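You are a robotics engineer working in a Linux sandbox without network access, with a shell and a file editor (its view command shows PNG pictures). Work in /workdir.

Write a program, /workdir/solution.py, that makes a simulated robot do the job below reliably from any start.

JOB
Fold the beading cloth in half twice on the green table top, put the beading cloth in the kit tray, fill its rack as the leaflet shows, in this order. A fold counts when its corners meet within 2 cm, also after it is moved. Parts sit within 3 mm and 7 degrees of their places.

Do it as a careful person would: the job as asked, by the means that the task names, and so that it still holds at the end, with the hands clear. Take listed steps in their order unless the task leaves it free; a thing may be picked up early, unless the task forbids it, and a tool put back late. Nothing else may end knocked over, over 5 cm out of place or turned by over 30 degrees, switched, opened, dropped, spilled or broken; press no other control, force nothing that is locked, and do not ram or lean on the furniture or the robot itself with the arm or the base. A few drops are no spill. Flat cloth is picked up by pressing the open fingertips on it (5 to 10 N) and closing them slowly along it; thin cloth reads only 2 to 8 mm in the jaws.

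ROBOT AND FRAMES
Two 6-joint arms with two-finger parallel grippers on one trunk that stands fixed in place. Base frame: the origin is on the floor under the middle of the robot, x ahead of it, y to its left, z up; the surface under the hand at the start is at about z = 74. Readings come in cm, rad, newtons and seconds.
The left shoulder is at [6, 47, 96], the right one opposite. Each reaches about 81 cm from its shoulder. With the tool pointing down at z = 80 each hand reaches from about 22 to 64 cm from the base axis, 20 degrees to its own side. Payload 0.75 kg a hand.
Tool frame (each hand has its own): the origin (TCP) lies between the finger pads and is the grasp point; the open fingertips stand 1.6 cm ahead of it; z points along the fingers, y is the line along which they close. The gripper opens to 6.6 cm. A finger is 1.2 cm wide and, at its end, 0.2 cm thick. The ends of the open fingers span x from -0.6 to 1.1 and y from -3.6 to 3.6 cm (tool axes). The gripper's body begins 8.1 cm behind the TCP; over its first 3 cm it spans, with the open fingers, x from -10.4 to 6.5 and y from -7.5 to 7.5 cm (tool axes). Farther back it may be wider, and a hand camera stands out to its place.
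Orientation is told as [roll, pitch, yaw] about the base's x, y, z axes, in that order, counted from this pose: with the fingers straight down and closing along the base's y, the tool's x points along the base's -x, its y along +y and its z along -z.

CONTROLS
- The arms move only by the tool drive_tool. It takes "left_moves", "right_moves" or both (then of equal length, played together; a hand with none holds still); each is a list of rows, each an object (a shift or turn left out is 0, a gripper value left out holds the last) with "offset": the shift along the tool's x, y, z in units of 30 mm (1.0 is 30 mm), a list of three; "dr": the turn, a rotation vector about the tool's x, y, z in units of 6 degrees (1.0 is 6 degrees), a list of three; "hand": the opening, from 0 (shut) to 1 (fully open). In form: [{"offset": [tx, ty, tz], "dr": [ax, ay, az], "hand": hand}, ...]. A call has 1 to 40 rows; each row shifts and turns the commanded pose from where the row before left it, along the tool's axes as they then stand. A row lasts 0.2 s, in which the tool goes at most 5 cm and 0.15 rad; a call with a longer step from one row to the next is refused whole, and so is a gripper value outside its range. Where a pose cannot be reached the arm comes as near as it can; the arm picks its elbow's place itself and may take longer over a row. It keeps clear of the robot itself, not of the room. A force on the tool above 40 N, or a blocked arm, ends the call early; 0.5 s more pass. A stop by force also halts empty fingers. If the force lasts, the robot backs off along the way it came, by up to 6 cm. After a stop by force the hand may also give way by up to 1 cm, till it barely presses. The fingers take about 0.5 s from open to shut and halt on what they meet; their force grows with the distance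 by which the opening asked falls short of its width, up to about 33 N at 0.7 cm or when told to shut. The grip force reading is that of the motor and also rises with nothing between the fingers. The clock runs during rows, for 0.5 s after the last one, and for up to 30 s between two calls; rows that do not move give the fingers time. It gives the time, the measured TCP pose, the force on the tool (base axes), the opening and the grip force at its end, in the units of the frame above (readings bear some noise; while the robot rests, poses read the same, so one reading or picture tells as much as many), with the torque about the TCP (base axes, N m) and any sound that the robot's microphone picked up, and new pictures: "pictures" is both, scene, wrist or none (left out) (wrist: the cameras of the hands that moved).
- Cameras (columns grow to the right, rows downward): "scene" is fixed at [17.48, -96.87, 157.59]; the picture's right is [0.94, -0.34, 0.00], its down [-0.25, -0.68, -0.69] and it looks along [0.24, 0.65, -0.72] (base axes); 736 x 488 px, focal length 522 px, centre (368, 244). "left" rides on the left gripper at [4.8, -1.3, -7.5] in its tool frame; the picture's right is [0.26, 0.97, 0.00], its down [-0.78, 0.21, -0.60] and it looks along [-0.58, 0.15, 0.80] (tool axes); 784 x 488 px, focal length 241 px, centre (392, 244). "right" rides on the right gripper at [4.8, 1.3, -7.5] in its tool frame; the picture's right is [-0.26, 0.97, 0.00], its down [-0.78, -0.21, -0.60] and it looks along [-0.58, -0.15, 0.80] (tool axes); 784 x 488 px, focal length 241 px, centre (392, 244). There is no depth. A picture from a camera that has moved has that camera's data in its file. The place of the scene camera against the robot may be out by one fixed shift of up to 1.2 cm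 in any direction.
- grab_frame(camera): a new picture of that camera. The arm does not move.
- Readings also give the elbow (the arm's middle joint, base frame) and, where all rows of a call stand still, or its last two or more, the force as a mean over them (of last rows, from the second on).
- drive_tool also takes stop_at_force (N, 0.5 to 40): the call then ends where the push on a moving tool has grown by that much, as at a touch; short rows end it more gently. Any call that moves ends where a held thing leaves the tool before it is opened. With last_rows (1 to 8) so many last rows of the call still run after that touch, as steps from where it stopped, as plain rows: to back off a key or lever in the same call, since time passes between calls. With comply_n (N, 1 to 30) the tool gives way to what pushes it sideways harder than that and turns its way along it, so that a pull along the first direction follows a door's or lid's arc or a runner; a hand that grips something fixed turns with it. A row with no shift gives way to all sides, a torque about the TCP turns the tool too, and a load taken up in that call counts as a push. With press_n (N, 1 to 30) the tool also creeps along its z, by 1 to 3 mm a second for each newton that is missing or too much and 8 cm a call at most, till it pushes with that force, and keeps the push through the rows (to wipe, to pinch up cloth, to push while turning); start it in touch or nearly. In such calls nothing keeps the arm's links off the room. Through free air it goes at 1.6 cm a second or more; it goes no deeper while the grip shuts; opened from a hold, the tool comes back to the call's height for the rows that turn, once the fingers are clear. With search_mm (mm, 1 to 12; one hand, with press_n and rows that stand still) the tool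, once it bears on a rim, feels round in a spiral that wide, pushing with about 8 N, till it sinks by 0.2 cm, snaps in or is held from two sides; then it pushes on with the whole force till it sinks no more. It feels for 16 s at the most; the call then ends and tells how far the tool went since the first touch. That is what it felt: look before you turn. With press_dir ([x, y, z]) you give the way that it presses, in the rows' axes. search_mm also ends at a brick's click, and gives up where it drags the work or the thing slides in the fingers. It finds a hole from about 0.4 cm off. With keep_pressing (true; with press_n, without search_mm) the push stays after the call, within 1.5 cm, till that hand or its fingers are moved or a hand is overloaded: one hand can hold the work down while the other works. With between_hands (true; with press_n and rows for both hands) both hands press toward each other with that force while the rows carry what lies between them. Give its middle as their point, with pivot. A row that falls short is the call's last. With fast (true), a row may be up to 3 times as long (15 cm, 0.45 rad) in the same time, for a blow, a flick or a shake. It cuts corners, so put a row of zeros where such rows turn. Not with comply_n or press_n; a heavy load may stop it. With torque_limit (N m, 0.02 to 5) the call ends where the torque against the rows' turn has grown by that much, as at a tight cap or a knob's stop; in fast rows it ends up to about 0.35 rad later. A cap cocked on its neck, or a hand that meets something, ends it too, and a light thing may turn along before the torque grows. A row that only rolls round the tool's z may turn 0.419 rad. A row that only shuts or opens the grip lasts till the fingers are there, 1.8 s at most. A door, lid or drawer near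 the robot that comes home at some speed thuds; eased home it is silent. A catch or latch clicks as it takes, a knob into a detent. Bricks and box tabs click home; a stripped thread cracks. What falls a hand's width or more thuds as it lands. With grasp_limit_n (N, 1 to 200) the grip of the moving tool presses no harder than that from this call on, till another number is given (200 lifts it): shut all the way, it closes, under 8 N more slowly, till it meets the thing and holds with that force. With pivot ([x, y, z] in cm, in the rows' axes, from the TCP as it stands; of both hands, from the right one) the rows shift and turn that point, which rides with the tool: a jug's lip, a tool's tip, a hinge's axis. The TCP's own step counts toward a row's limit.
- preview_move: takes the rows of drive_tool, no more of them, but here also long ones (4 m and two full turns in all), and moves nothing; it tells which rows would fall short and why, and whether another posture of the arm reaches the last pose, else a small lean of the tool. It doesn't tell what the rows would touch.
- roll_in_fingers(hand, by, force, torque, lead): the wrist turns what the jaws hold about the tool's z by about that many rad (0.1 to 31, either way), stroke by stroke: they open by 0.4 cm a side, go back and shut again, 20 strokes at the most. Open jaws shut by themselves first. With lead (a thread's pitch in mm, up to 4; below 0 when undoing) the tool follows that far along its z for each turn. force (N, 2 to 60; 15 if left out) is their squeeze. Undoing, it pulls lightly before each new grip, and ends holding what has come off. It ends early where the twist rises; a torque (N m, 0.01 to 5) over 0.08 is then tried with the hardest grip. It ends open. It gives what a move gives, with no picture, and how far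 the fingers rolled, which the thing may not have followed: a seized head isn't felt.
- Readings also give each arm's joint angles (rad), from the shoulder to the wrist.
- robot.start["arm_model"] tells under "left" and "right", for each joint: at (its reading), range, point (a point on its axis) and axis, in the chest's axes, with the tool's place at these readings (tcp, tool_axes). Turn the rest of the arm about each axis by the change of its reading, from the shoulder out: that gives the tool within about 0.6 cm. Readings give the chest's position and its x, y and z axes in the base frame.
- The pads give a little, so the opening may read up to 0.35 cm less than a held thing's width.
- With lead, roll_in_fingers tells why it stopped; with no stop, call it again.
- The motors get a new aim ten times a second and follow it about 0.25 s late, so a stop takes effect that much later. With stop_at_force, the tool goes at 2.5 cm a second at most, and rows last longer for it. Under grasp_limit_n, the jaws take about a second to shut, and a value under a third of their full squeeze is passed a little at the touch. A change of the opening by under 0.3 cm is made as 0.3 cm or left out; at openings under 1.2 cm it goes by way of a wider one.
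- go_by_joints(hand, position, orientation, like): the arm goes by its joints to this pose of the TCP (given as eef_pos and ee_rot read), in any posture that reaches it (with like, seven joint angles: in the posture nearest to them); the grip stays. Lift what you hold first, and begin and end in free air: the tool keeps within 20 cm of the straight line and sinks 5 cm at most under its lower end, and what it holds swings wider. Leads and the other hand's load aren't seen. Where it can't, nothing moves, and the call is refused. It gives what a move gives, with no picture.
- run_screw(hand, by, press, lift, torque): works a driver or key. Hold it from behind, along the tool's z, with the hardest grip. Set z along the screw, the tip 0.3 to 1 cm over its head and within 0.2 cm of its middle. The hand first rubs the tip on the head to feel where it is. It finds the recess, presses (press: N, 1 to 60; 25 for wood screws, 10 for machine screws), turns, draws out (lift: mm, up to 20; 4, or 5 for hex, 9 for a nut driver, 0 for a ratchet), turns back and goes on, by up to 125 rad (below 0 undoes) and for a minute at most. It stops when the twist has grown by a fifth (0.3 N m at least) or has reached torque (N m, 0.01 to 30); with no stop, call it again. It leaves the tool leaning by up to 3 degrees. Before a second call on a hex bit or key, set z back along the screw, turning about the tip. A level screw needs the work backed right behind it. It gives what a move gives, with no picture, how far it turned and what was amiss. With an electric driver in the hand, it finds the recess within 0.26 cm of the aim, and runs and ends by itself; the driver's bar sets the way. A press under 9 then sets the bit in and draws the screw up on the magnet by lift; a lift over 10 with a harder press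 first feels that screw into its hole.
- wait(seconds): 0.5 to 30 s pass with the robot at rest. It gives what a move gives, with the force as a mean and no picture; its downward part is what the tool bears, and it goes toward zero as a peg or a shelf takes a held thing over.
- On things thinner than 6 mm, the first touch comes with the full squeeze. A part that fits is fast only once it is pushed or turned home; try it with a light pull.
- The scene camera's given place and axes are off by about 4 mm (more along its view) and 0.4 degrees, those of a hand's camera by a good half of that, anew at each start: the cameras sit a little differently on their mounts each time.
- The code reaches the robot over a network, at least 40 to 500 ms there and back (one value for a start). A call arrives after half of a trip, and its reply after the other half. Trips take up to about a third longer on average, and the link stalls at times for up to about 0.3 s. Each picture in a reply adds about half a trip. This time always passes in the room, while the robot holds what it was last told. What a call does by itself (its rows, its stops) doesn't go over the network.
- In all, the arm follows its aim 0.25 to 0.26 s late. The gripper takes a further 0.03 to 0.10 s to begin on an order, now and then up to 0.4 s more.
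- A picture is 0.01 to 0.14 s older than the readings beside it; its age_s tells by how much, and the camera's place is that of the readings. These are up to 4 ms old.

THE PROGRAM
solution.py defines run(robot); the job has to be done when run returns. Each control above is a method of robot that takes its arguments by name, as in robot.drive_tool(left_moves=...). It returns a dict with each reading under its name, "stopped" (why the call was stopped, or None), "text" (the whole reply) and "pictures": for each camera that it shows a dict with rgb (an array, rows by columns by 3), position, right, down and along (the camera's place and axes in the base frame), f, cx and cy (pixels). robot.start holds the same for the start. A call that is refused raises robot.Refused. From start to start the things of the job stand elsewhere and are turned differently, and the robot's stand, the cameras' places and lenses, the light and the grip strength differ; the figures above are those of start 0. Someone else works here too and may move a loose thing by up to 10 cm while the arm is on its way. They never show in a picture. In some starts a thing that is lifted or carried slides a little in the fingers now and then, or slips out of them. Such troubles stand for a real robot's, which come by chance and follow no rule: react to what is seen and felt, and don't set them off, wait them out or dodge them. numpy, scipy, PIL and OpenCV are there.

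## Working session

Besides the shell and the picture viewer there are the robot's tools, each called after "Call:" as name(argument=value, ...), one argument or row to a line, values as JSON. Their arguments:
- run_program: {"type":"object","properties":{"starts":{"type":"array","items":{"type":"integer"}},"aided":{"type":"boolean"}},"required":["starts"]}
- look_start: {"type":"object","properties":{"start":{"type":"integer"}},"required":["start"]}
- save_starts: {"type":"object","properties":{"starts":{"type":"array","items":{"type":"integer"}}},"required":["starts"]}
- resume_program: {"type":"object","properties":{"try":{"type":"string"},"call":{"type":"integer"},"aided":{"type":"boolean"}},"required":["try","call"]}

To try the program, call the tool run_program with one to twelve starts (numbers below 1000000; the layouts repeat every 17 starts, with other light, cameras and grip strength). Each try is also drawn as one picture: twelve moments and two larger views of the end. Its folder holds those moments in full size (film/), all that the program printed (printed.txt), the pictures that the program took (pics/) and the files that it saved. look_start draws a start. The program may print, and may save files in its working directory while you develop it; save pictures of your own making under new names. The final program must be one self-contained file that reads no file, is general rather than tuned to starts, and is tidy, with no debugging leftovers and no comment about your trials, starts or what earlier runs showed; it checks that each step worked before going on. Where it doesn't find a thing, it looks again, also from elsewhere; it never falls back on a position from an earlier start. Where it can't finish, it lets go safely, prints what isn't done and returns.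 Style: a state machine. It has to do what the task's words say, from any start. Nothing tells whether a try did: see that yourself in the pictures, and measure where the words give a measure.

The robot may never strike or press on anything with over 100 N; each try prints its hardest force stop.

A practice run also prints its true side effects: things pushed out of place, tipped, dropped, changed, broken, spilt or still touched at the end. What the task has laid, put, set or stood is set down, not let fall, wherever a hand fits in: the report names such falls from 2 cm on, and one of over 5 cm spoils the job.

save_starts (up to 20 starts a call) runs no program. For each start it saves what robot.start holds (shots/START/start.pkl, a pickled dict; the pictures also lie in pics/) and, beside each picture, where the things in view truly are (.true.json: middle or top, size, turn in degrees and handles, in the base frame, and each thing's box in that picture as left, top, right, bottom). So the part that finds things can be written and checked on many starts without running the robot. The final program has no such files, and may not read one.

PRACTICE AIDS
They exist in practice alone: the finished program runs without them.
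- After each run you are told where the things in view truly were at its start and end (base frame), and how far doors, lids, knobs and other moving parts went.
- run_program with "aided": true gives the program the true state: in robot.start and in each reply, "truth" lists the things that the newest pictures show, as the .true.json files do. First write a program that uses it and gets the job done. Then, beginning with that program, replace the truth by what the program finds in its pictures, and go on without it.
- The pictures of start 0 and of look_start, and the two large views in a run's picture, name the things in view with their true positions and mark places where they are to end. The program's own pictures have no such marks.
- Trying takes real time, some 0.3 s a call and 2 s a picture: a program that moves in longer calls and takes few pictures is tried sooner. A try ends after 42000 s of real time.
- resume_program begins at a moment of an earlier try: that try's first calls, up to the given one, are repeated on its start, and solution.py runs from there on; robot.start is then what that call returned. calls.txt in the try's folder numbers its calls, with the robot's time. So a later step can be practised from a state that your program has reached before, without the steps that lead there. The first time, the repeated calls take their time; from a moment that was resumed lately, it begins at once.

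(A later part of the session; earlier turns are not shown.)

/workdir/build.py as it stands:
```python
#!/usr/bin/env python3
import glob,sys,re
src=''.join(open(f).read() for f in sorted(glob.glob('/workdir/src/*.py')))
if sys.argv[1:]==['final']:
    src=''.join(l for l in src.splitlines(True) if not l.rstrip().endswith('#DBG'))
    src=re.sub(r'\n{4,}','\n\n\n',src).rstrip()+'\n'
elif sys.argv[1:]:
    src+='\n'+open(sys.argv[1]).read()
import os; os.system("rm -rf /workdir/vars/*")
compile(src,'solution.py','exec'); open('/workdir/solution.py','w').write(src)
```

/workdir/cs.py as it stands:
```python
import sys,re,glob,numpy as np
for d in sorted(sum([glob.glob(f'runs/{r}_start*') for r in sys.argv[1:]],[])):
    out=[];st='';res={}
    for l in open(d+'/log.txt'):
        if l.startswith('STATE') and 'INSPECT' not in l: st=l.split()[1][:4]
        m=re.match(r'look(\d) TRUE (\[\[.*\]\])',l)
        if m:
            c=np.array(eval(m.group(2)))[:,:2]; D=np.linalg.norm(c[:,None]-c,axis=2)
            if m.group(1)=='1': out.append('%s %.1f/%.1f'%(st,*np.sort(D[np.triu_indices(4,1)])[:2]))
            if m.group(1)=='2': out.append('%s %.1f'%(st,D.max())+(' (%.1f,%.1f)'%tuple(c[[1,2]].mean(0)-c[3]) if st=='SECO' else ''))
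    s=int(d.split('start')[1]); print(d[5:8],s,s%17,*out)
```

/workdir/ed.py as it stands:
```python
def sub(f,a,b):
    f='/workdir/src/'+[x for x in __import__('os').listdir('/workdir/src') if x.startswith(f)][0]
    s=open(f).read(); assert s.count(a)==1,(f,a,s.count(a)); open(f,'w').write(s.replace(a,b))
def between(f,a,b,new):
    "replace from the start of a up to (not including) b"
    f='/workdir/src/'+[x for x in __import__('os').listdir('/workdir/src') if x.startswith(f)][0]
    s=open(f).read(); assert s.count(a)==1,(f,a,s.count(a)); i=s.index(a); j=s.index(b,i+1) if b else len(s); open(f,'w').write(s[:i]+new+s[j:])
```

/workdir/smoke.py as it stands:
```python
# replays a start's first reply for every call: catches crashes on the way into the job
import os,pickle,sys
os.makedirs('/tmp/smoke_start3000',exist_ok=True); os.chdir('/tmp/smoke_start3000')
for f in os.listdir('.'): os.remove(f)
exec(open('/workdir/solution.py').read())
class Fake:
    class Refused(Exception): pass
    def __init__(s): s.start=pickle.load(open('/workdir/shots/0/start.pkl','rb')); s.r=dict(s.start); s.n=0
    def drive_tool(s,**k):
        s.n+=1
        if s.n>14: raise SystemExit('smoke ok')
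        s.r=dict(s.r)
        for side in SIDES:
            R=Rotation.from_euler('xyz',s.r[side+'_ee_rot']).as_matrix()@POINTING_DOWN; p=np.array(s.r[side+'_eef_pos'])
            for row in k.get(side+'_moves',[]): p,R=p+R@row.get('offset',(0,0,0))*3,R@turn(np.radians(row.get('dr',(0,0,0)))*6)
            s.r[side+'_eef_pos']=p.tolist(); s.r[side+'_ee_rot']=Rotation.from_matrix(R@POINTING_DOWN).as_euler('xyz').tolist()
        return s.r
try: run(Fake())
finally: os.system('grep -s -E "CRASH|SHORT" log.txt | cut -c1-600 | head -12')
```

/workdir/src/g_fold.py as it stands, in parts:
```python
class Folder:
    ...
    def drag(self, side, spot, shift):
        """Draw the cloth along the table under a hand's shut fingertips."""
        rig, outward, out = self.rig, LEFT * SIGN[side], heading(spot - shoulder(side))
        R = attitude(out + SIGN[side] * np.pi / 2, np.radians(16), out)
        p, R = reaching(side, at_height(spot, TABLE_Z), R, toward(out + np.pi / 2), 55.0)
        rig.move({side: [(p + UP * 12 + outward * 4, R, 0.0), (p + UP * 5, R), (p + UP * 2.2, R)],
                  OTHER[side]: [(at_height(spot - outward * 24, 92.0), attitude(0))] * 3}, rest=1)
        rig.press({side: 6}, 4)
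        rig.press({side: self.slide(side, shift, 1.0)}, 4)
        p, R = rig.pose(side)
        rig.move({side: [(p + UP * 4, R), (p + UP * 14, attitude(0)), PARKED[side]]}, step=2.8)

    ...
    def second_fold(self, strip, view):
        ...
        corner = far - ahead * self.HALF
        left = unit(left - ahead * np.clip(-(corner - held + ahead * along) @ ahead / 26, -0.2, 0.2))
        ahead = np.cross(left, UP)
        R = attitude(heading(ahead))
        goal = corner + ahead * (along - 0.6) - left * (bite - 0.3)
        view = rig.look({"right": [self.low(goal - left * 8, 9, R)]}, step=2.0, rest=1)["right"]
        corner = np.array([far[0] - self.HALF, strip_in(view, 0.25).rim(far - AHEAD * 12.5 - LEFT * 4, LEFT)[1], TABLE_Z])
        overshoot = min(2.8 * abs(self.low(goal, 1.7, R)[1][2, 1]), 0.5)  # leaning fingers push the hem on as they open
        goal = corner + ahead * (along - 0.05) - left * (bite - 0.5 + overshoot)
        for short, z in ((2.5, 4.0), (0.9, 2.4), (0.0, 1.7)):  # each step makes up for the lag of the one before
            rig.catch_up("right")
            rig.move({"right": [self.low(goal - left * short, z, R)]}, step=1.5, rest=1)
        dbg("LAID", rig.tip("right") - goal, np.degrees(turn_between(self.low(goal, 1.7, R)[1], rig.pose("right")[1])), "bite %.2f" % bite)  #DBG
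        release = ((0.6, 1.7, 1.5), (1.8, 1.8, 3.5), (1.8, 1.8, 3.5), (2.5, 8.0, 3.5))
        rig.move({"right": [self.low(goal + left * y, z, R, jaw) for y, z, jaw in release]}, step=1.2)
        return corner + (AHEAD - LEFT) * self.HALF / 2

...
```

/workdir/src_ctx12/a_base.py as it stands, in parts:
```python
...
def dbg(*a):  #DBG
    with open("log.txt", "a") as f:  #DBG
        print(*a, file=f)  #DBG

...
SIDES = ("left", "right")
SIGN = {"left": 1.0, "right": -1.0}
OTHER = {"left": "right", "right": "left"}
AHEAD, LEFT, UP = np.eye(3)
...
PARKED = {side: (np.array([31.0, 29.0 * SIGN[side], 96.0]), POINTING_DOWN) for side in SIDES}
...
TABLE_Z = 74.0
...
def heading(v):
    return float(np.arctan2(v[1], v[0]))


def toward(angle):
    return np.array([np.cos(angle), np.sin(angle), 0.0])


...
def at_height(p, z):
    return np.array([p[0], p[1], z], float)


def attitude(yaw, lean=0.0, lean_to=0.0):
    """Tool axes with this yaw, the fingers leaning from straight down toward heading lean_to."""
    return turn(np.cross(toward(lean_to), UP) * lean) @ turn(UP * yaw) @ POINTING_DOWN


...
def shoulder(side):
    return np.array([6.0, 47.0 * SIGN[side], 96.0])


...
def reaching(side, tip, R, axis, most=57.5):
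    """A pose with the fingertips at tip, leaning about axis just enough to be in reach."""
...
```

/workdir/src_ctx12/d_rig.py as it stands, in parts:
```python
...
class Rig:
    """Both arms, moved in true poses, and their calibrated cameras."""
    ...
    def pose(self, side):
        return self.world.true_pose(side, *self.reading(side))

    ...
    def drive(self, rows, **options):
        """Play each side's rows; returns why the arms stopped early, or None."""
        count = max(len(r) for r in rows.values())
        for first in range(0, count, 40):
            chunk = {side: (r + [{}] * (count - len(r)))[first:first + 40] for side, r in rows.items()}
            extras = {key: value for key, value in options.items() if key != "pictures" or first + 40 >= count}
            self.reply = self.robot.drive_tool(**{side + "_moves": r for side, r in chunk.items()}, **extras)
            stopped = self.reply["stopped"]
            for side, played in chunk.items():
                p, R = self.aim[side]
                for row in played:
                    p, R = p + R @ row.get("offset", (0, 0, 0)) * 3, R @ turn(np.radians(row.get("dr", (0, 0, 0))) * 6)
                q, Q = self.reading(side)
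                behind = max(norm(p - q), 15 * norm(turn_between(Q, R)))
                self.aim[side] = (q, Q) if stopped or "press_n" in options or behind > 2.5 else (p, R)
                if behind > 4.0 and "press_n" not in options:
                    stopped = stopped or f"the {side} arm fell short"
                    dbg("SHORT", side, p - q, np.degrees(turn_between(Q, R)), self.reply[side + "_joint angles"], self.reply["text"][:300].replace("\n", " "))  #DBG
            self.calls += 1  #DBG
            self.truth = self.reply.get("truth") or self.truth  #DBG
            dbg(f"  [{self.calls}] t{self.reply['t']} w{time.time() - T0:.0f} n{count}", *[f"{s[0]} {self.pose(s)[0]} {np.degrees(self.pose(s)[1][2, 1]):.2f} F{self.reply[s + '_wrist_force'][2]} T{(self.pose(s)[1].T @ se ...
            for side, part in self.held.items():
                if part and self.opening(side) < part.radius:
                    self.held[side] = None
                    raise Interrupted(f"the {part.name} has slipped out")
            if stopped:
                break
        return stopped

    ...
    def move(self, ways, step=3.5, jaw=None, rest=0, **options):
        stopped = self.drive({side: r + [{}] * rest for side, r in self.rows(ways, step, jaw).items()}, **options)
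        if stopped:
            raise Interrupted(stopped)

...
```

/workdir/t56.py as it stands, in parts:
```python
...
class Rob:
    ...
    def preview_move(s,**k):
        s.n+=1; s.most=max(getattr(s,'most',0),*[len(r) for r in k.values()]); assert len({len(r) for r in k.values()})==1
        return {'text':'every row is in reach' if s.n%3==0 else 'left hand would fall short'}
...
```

View /workdir/v/a.png

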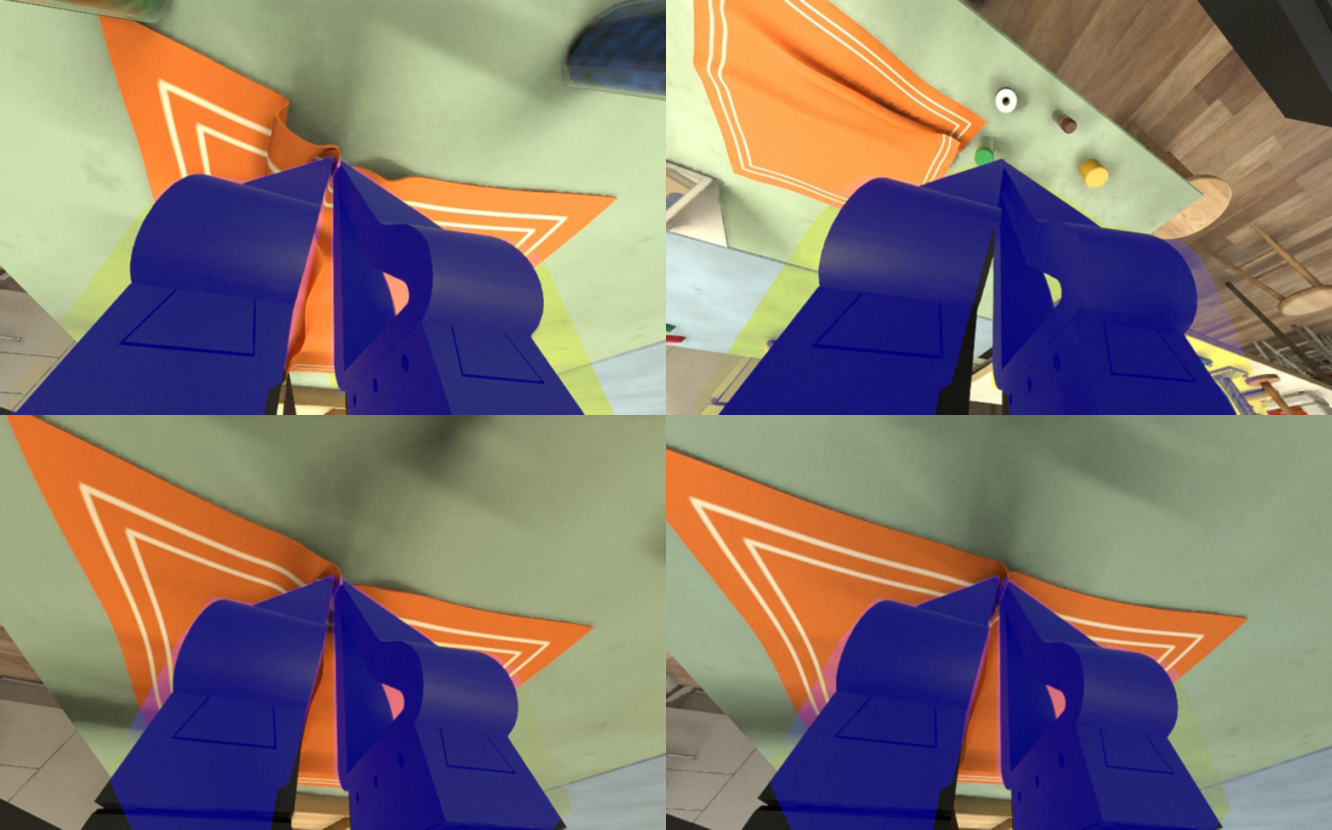

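```bash
cd /workdir; cat > e28.py <<'EOF'
def run(robot):
    rig=Rig(robot)
    for side in SIDES: dbg(side,rig.pose(side)[0])
    def test(side,spot,dyaw,lean,other=True):
        outward,out=LEFT*SIGN[side],heading(spot-shoulder(side))
        R=attitude(out+SIGN[side]*dyaw,np.radians(lean),out)
        p,R=reaching(side,at_height(spot,TABLE_Z),R,toward(out+np.pi/2),55.0)
        ways={side:[(p+UP*12+outward*4,R,0.0),(p+UP*5,R),(p+UP*2.2,R)]}
        if other: ways[OTHER[side]]=[(at_height(spot-outward*24,92.0),attitude(0))]*3
        rows=rig.rows(ways)
        dbg(side,spot[:2],round(np.degrees(dyaw)),lean,other,robot.preview_move(**{s+'_moves':r for s,r in rows.items()})['text'][:300].replace('\n',' '))
    spot=np.array([42.2,23.5,74.0])
    for dyaw,lean,other in ((np.pi/2,16,True),(np.pi/2,16,False),(np.pi/2,0,True),(0,16,True),(-np.pi/2,16,True),(np.pi/2,8,True)): test('left',spot,dyaw,lean,other)
    side='left'; outward,out=LEFT,heading(spot-shoulder(side))
    R=attitude(out+np.pi/2,np.radians(16),out); p,R=reaching(side,at_height(spot,TABLE_Z),R,toward(out+np.pi/2),55.0)
    try: rig.move({side:[(p+UP*12+outward*4,R,0.0),(p+UP*5,R),(p+UP*2.2,R)],'right':[(at_height(spot-outward*24,92.0),attitude(0))]*3},rest=1)
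    except Interrupted as e: dbg('INT',e)
    dbg(rig.reply['text'])
EOF
./build.py e28.py
```

```text
(no output)
```

Call:
resume_program(
  try="048_start8000",
  call=11,
  aided=true,
)

```text
start 8000: the program ran to its end; ended at 51 s after 7 calls; force stops 0; side effects: none; picture: runs/049_start8000/film.png
truly, at the start (base frame, cm): beading cloth middle [51.6, 9.9, 74.1], its own corners [[33.6, 25.4, 74.1], [36.2, -6.9, 74.1], [68.5, -4.9, 74.1], [65.9, 27.3, 74.1]], 100% lying open; green table top top [59.5, 8.0, 74.0], turned -90.0 degrees; kit tray top [55.0, -25.5, 74.5], turned -90.0 degrees; sample tube middle [44.2, 35.5, 77.2], turned 123.0 degrees; sample tube middle [41.8, 28.5, 77.2], turned 164.0 degrees; sample tube middle [56.7, 31.7, 77.2], turned -134.0 degrees; needle case middle [33.1, 35.3, 77.2], turned -56.0 degrees; thread bobbin middle [35.2, 27.9, 75.1], turned 140.0 degrees; thread bobbin middle [59.7, 55.6, 75.1], turned 47.0 degrees; beeswax cake middle [36.7, 45.4, 75.7], turned -88.0 degrees; kit tray middle [51.0, -25.5, 77.5], turned -90.0 degrees
truly, at the end (base frame, cm): beading cloth middle [51.0, 10.4, 74.2], its own corners [[39.1, 27.2, 74.1], [35.4, -4.7, 74.1], [67.3, -4.3, 74.1], [63.1, 27.7, 74.1]], 91% lying open; green table top top [59.5, 8.0, 74.0], turned -90.0 degrees; kit tray top [55.0, -25.5, 74.5], turned -90.0 degrees; sample tube middle [44.2, 35.5, 77.2], turned 123.0 degrees; sample tube middle [41.8, 28.5, 77.2], turned 164.0 degrees; sample tube middle [56.7, 31.7, 77.2], turned -134.0 degrees; needle case middle [33.1, 35.3, 77.2], turned -56.0 degrees; thread bobbin middle [35.2, 27.9, 75.1], turned 140.0 degrees; thread bobbin middle [59.7, 55.6, 75.1], turned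 47.0 degrees; beeswax cake middle [36.7, 45.4, 75.7], turned -88.0 degrees; kit tray middle [51.0, -25.5, 77.5], turned -90.0 degrees
```

```bash
cd /workdir; cut -c1-420 runs/049_start8000/log.txt
```

```text
left [36.05 26.3  97.94]
right [35.68 -7.87 98.92]
left [42.2 23.5] 90 16 True right hand would fall short: row 6 (row 6: the arm is stretched; short by 0.9 cm and 0.017 rad; no clear posture reaches the last pose from here; it does with the tool turned by [0.192, -0.192, 0.0] rad about the base axes)
left [42.2 23.5] 90 16 False every row is in reach
left [42.2 23.5] 90 0 True right hand would fall short: row 6 (row 6: the arm is stretched; short by 0.9 cm and 0.017 rad; no clear posture reaches the last pose from here; it does with the tool turned by [0.192, -0.192, 0.0] rad about the base axes)
left [42.2 23.5] 0 16 True right hand would fall short: row 6 (row 6: the arm is stretched; short by 0.9 cm and 0.017 rad; no clear posture reaches the last pose from here; it does with the tool turned by [0.192, -0.192, 0.0] rad about the base axes)
left [42.2 23.5] -90 16 True right hand would fall short: row 16, 17 (row 16: the arm is stretched; short by 0.5 cm and 0.017 rad; no clear posture reaches the last pose from here; it does with the tool turned by [0.192, -0.192, 0.0] rad about the base axes)
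left [42.2 23.5] 90 8 True right hand would fall short: row 6 (row 6: the arm is stretched; short by 0.9 cm and 0.017 rad; no clear posture reaches the last pose from here; it does with the tool turned by [0.192, -0.192, 0.0] rad about the base axes)
SHORT left [  0.15  -3.63 -10.45] [0.02 0.45 0.8 ] [0.49, 0.155, 0.0, 2.03, 0.042, 0.67, 1.44] t: 50.5 left_eef_pos: [41.67, 27.38, 88.24] left_ee_rot: [-0.286, -0.004, 0.981] left_wrist_force: [0.6, -1.0, 3.1] left_torque: [0.1, 0.03, -0.11] left_opening: 0.0 left_gripper_force: 23.9 left_joint angles: [0.49, 0.155, 0.0, 2.03, 0.042, 0.67, 1.44] left_elbow: [15.31, 42.01, 124.7] right_eef_po
  [1] t50.5 w159 n11 l [41.67 27.38 88.24] -16.16 F3.1 T-0.08 o0.0 g23.9 r [41.45 -0.77 93.9 ] 0.80 F0.4 T-0.01 o0.0 g22.6 
INT the left arm fell short
t: 50.5
left_eef_pos: [41.67, 27.38, 88.24]
left_ee_rot: [-0.286, -0.004, 0.981]
left_wrist_force: [0.6, -1.0, 3.1]
left_torque: [0.1, 0.03, -0.11]
left_opening: 0.0
left_gripper_force: 23.9
left_joint angles: [0.49, 0.155, 0.0, 2.03, 0.042, 0.67, 1.44]
left_elbow: [15.31, 42.01, 124.7]
right_eef_pos: [41.45, -0.77, 93.9]
right_ee_rot: [0.014, -0.014, -0.031]
right_wrist_force: [-3.9, -3.1, 0.4]
right_torque: [0.01, -0.07, -0.11]
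right_opening: 0.0
right_gripper_force: 22.6
right_joint angles: [0.918, 1.051, 0.0, 0.248, -0.003, 1.826, 0.948]
right_elbow: [23.59, -24.0, 105.79]
right hand out of reach, approached as far as the arm can: row 6 (row 6: the arm is stretched; short by 1.1 cm and 0.017 rad)
left joints allow a turn about the tool's z of: [4.538, -1.571]
right joints allow a turn about the tool's z of: [2.094, -3.84]
chest position: [-0.01, -0.0, 96.0]
chest axes: [[1.0, 0.0, 0.0], [0.0, 1.0, 0.0], [0.0, 0.0, 1.0]]
```

```bash
cd /workdir; cat > /tmp/p.py <<'EOF'
from ed import *
sub('g','''        rig.move({side: [(p + UP * 12 + outward * 4, R, 0.0), (p + UP * 5, R), (p + UP * 2.2, R)],
                  OTHER[side]: [(at_height(spot - outward * 24, 92.0), attitude(0))] * 3}, rest=1)
''','''        rig.move({side: [(p + UP * 12 + outward * 4, R, 0.0), (p + UP * 5, R), (p + UP * 2.2, R)],
                  OTHER[side]: [PARKED[OTHER[side]]] * 3}, rest=1)
''')
sub('g','''[(p + UP * 4, R), (p + UP * 14, attitude(0)), PARKED[side]]''','''[(p + UP * 4, R), (p + UP * 13 + outward * 4, R), PARKED[side]]''')
sub('d','''            self.calls += 1  #DBG
            self.truth =''','''            [dbg("REACH", count, l[:200]) for l in self.reply["text"].split("\\n") if "out of reach" in l or "short" in l]  #DBG
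            self.calls += 1  #DBG
            self.truth =''')
EOF
PYTHONPATH=. python3 /tmp/p.py; ./build.py && python3 lint.py; OMP_NUM_THREADS=1 python3 smoke.py | cut -c1-100
```

```text
unused ['info', 'pairs', 'why']
long [1980]
Stopping: the step 'find tray' keeps failing.
Not done: fold the cloth twice with its corners together, put the cloth in the tray, put the red tub
```

Call:
resume_program(
  try="048_start8000",
  call=11,
  aided=true,
)

```text
start 8000: the program ran to its end; ended at 725 s after 261 calls; force stops 0; side effects: none; picture: runs/050_start8000/film.png
truly, at the start (base frame, cm): beading cloth middle [51.6, 9.9, 74.1], its own corners [[33.6, 25.4, 74.1], [36.2, -6.9, 74.1], [68.5, -4.9, 74.1], [65.9, 27.3, 74.1]], 100% lying open; green table top top [59.5, 8.0, 74.0], turned -90.0 degrees; kit tray top [55.0, -25.5, 74.5], turned -90.0 degrees; sample tube middle [44.2, 35.5, 77.2], turned 123.0 degrees; sample tube middle [41.8, 28.5, 77.2], turned 164.0 degrees; sample tube middle [56.7, 31.7, 77.2], turned -134.0 degrees; needle case middle [33.1, 35.3, 77.2], turned -56.0 degrees; thread bobbin middle [35.2, 27.9, 75.1], turned 140.0 degrees; thread bobbin middle [59.7, 55.6, 75.1], turned 47.0 degrees; beeswax cake middle [36.7, 45.4, 75.7], turned -88.0 degrees; kit tray middle [51.0, -25.5, 77.5], turned -90.0 degrees
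truly, at the end (base frame, cm): beading cloth middle [53.7, -25.5, 74.9], its own corners [[45.8, -17.3, 74.7], [45.5, -18.1, 75.0], [45.5, -19.1, 75.2], [46.3, -18.1, 74.6]], 28% lying open; green table top top [59.5, 8.0, 74.0], turned -90.0 degrees; kit tray top [55.0, -25.5, 74.5], turned -90.0 degrees; sample tube middle [38.6, -15.5, 77.8], turned 108.0 degrees; sample tube middle [38.6, -19.5, 77.8], turned 164.0 degrees; sample tube middle [38.5, -23.4, 77.8], turned -148.0 degrees; needle case middle [38.6, -27.1, 77.8], turned -56.0 degrees; thread bobbin middle [38.6, -30.8, 77.5], turned 141.0 degrees; thread bobbin middle [38.6, -30.7, 79.7], turned 3.0 degrees; beeswax cake middle [38.5, -35.0, 76.3], turned -116.0 degrees; kit tray middle [51.0, -25.5, 77.5], turned -90.0 degrees
The job is done.
```

```bash
cd /workdir; grep -E "^(STATE|CLOTH|look|EVEN|own|REACH|SHORT|LAID|table)" runs/050_start8000/log.txt | grep -v NEXT_PART | head -60 | cut -c1-170; grep -c REACH runs/050_start8000/log.txt; python3 cs.py 050
```

```text
STATE CALIBRATE 
STATE FIND_TRAY 
table [59.29  7.49  0.  ] tray [ 34.8  -25.84  -0.01]
STATE FIRST_FOLD 
STATE INSPECT_CLOTH 
CLOTH 0 [31.52 33.78] 8.3 0.6 872 [50.91 11.36 74.1 ] [50.89 11.01 74.1 ] [1 1 1 1]
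look0 TRUE [[39.1, 27.2, 74.1], [35.4, -4.7, 74.1], [67.3, -4.3, 74.1], [63.1, 27.7, 74.1]] 76.2 0.91
STATE FLATTEN 
STATE INSPECT_CLOTH 
CLOTH 0 [31.61 33.46] 5.2 0.5 919 [50.24 11.08 74.1 ] [50.91 11.36 74.1 ] [1 1 1 1]
look0 TRUE [[36.2, 26.9, 74.1], [35.4, -5.4, 74.1], [67.3, -4.3, 74.1], [63.1, 27.7, 74.1]] 76.4 0.95
STATE FLATTEN 
STATE INSPECT_CLOTH 
CLOTH 0 [32.87 33.28] 1.1 1.3 971 [48.3  11.23 74.1 ] [50.24 11.08 74.1 ] [1 1 1 1]
look0 TRUE [[31.5, 26.3, 74.1], [34.6, -5.6, 74.1], [65.9, -3.7, 74.1], [62.5, 28.4, 74.1]] 74.9 1.0
STATE FIRST_FOLD 
own left [30.82 25.89 74.1 ] [62.08 28.19 74.1 ] [ True  True] [46.63 24.59 74.1 ]
own right [65.57 -3.74 74.1 ] [34.44 -5.23 74.1 ] [ True False] [49.96 -3.68 74.1 ]
own left [30.88 25.84 74.1 ] [62.08 28.25 74.1 ] [ True  True] [46.68 24.54 74.1 ]
own right [65.47 -3.84 74.1 ] [34.2  -3.94 74.1 ] [ True False] [49.83 -3.69 74.1 ]
EVEN left 28.2 0.4
EVEN right 28.4 -0.2
STATE INSPECT_CLOTH 
CLOTH 1 [16.6  32.71] 16.3 16.5 486 [41.26  4.68 74.3 ] [41.89  3.97 74.  ] [1 1 1 1]
look1 TRUE [[33.7, 22.0, 74.1], [33.2, -10.2, 74.3], [33.6, -11.4, 74.1], [34.1, 20.9, 74.1]] 75.6 0.53
STATE SECOND_FOLD 
LAID [ 0.12 -0.02  1.68] [ 0.18  0.07 -0.03] bite 4.14
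STATE INSPECT_CLOTH 
CLOTH 2 [16.12 16.95] 16.1 16.1 246 [40.79  0.79 74.8 ] [41.01  0.23 74.  ] [1 1 0 1]
look2 TRUE [[33.5, 9.1, 74.2], [33.1, 8.4, 74.5], [33.4, 8.0, 74.7], [33.9, 7.9, 74.1]] 76.4 0.27
STATE MAKE_ROOM 
STATE INSPECT_CLOTH 
CLOTH 2 [16.23 16.89] 16.2 16.1 244 [41.36  9.82 74.8 ] [40.79 11.94 74.8 ] [1 0 1 1]
look2 TRUE [[33.7, 17.5, 74.2], [33.3, 16.8, 74.5], [33.6, 16.4, 74.6], [34.1, 16.4, 74.1]] 76.3 0.28
STATE STOW 
STATE INSPECT_CLOTH 
CLOTH 2 [16.11 16.83] 16.8 16.3 253 [ 53.67 -25.28  75.3 ] [ 54.94 -25.34  74.  ] [0 0 1 0]
look2 TRUE [[45.8, -17.3, 74.7], [45.5, -18.1, 75.0], [45.5, -19.0, 75.2], [46.3, -18.1, 74.6]] 77.0 0.28
STATE SEARCH red tube
STATE PICK red tube
STATE SET_DOWN red tube
STATE PICK red tube
STATE SEAT red tube
STATE PICK green tube
STATE SET_DOWN green tube
STATE PICK green tube
STATE SEAT green tube
STATE PICK blue tube
STATE SET_DOWN blue tube
STATE PICK blue tube
STATE SEAT blue tube
STATE PICK needle case
STATE SET_DOWN needle case
STATE PICK needle case
STATE SEAT needle case
STATE PICK purple bobbin
STATE SET_DOWN purple bobbin
STATE PICK purple bobbin
STATE SEAT purple bobbin
STATE PICK black bobbin
0
050 8000 10 FIRS 1.2/1.3 SECO 1.3 (-0.6,0.3) MAKE 1.2 STOW 1.7
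```

```bash
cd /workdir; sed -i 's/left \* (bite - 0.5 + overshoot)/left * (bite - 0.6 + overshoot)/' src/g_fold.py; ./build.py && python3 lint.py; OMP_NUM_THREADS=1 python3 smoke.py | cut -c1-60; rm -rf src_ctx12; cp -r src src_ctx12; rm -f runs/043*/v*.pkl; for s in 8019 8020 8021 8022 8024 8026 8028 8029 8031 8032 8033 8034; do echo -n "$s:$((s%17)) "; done
```

```text
unused ['info', 'pairs', 'why']
long [1980]
Stopping: the step 'find tray' keeps failing.
Not done: fold the cloth twice with its corners together, pu
8019:12 8020:13 8021:14 8022:15 8024:0 8026:2 8028:4 8029:5 8031:7 8032:8 8033:9 8034:10 
```

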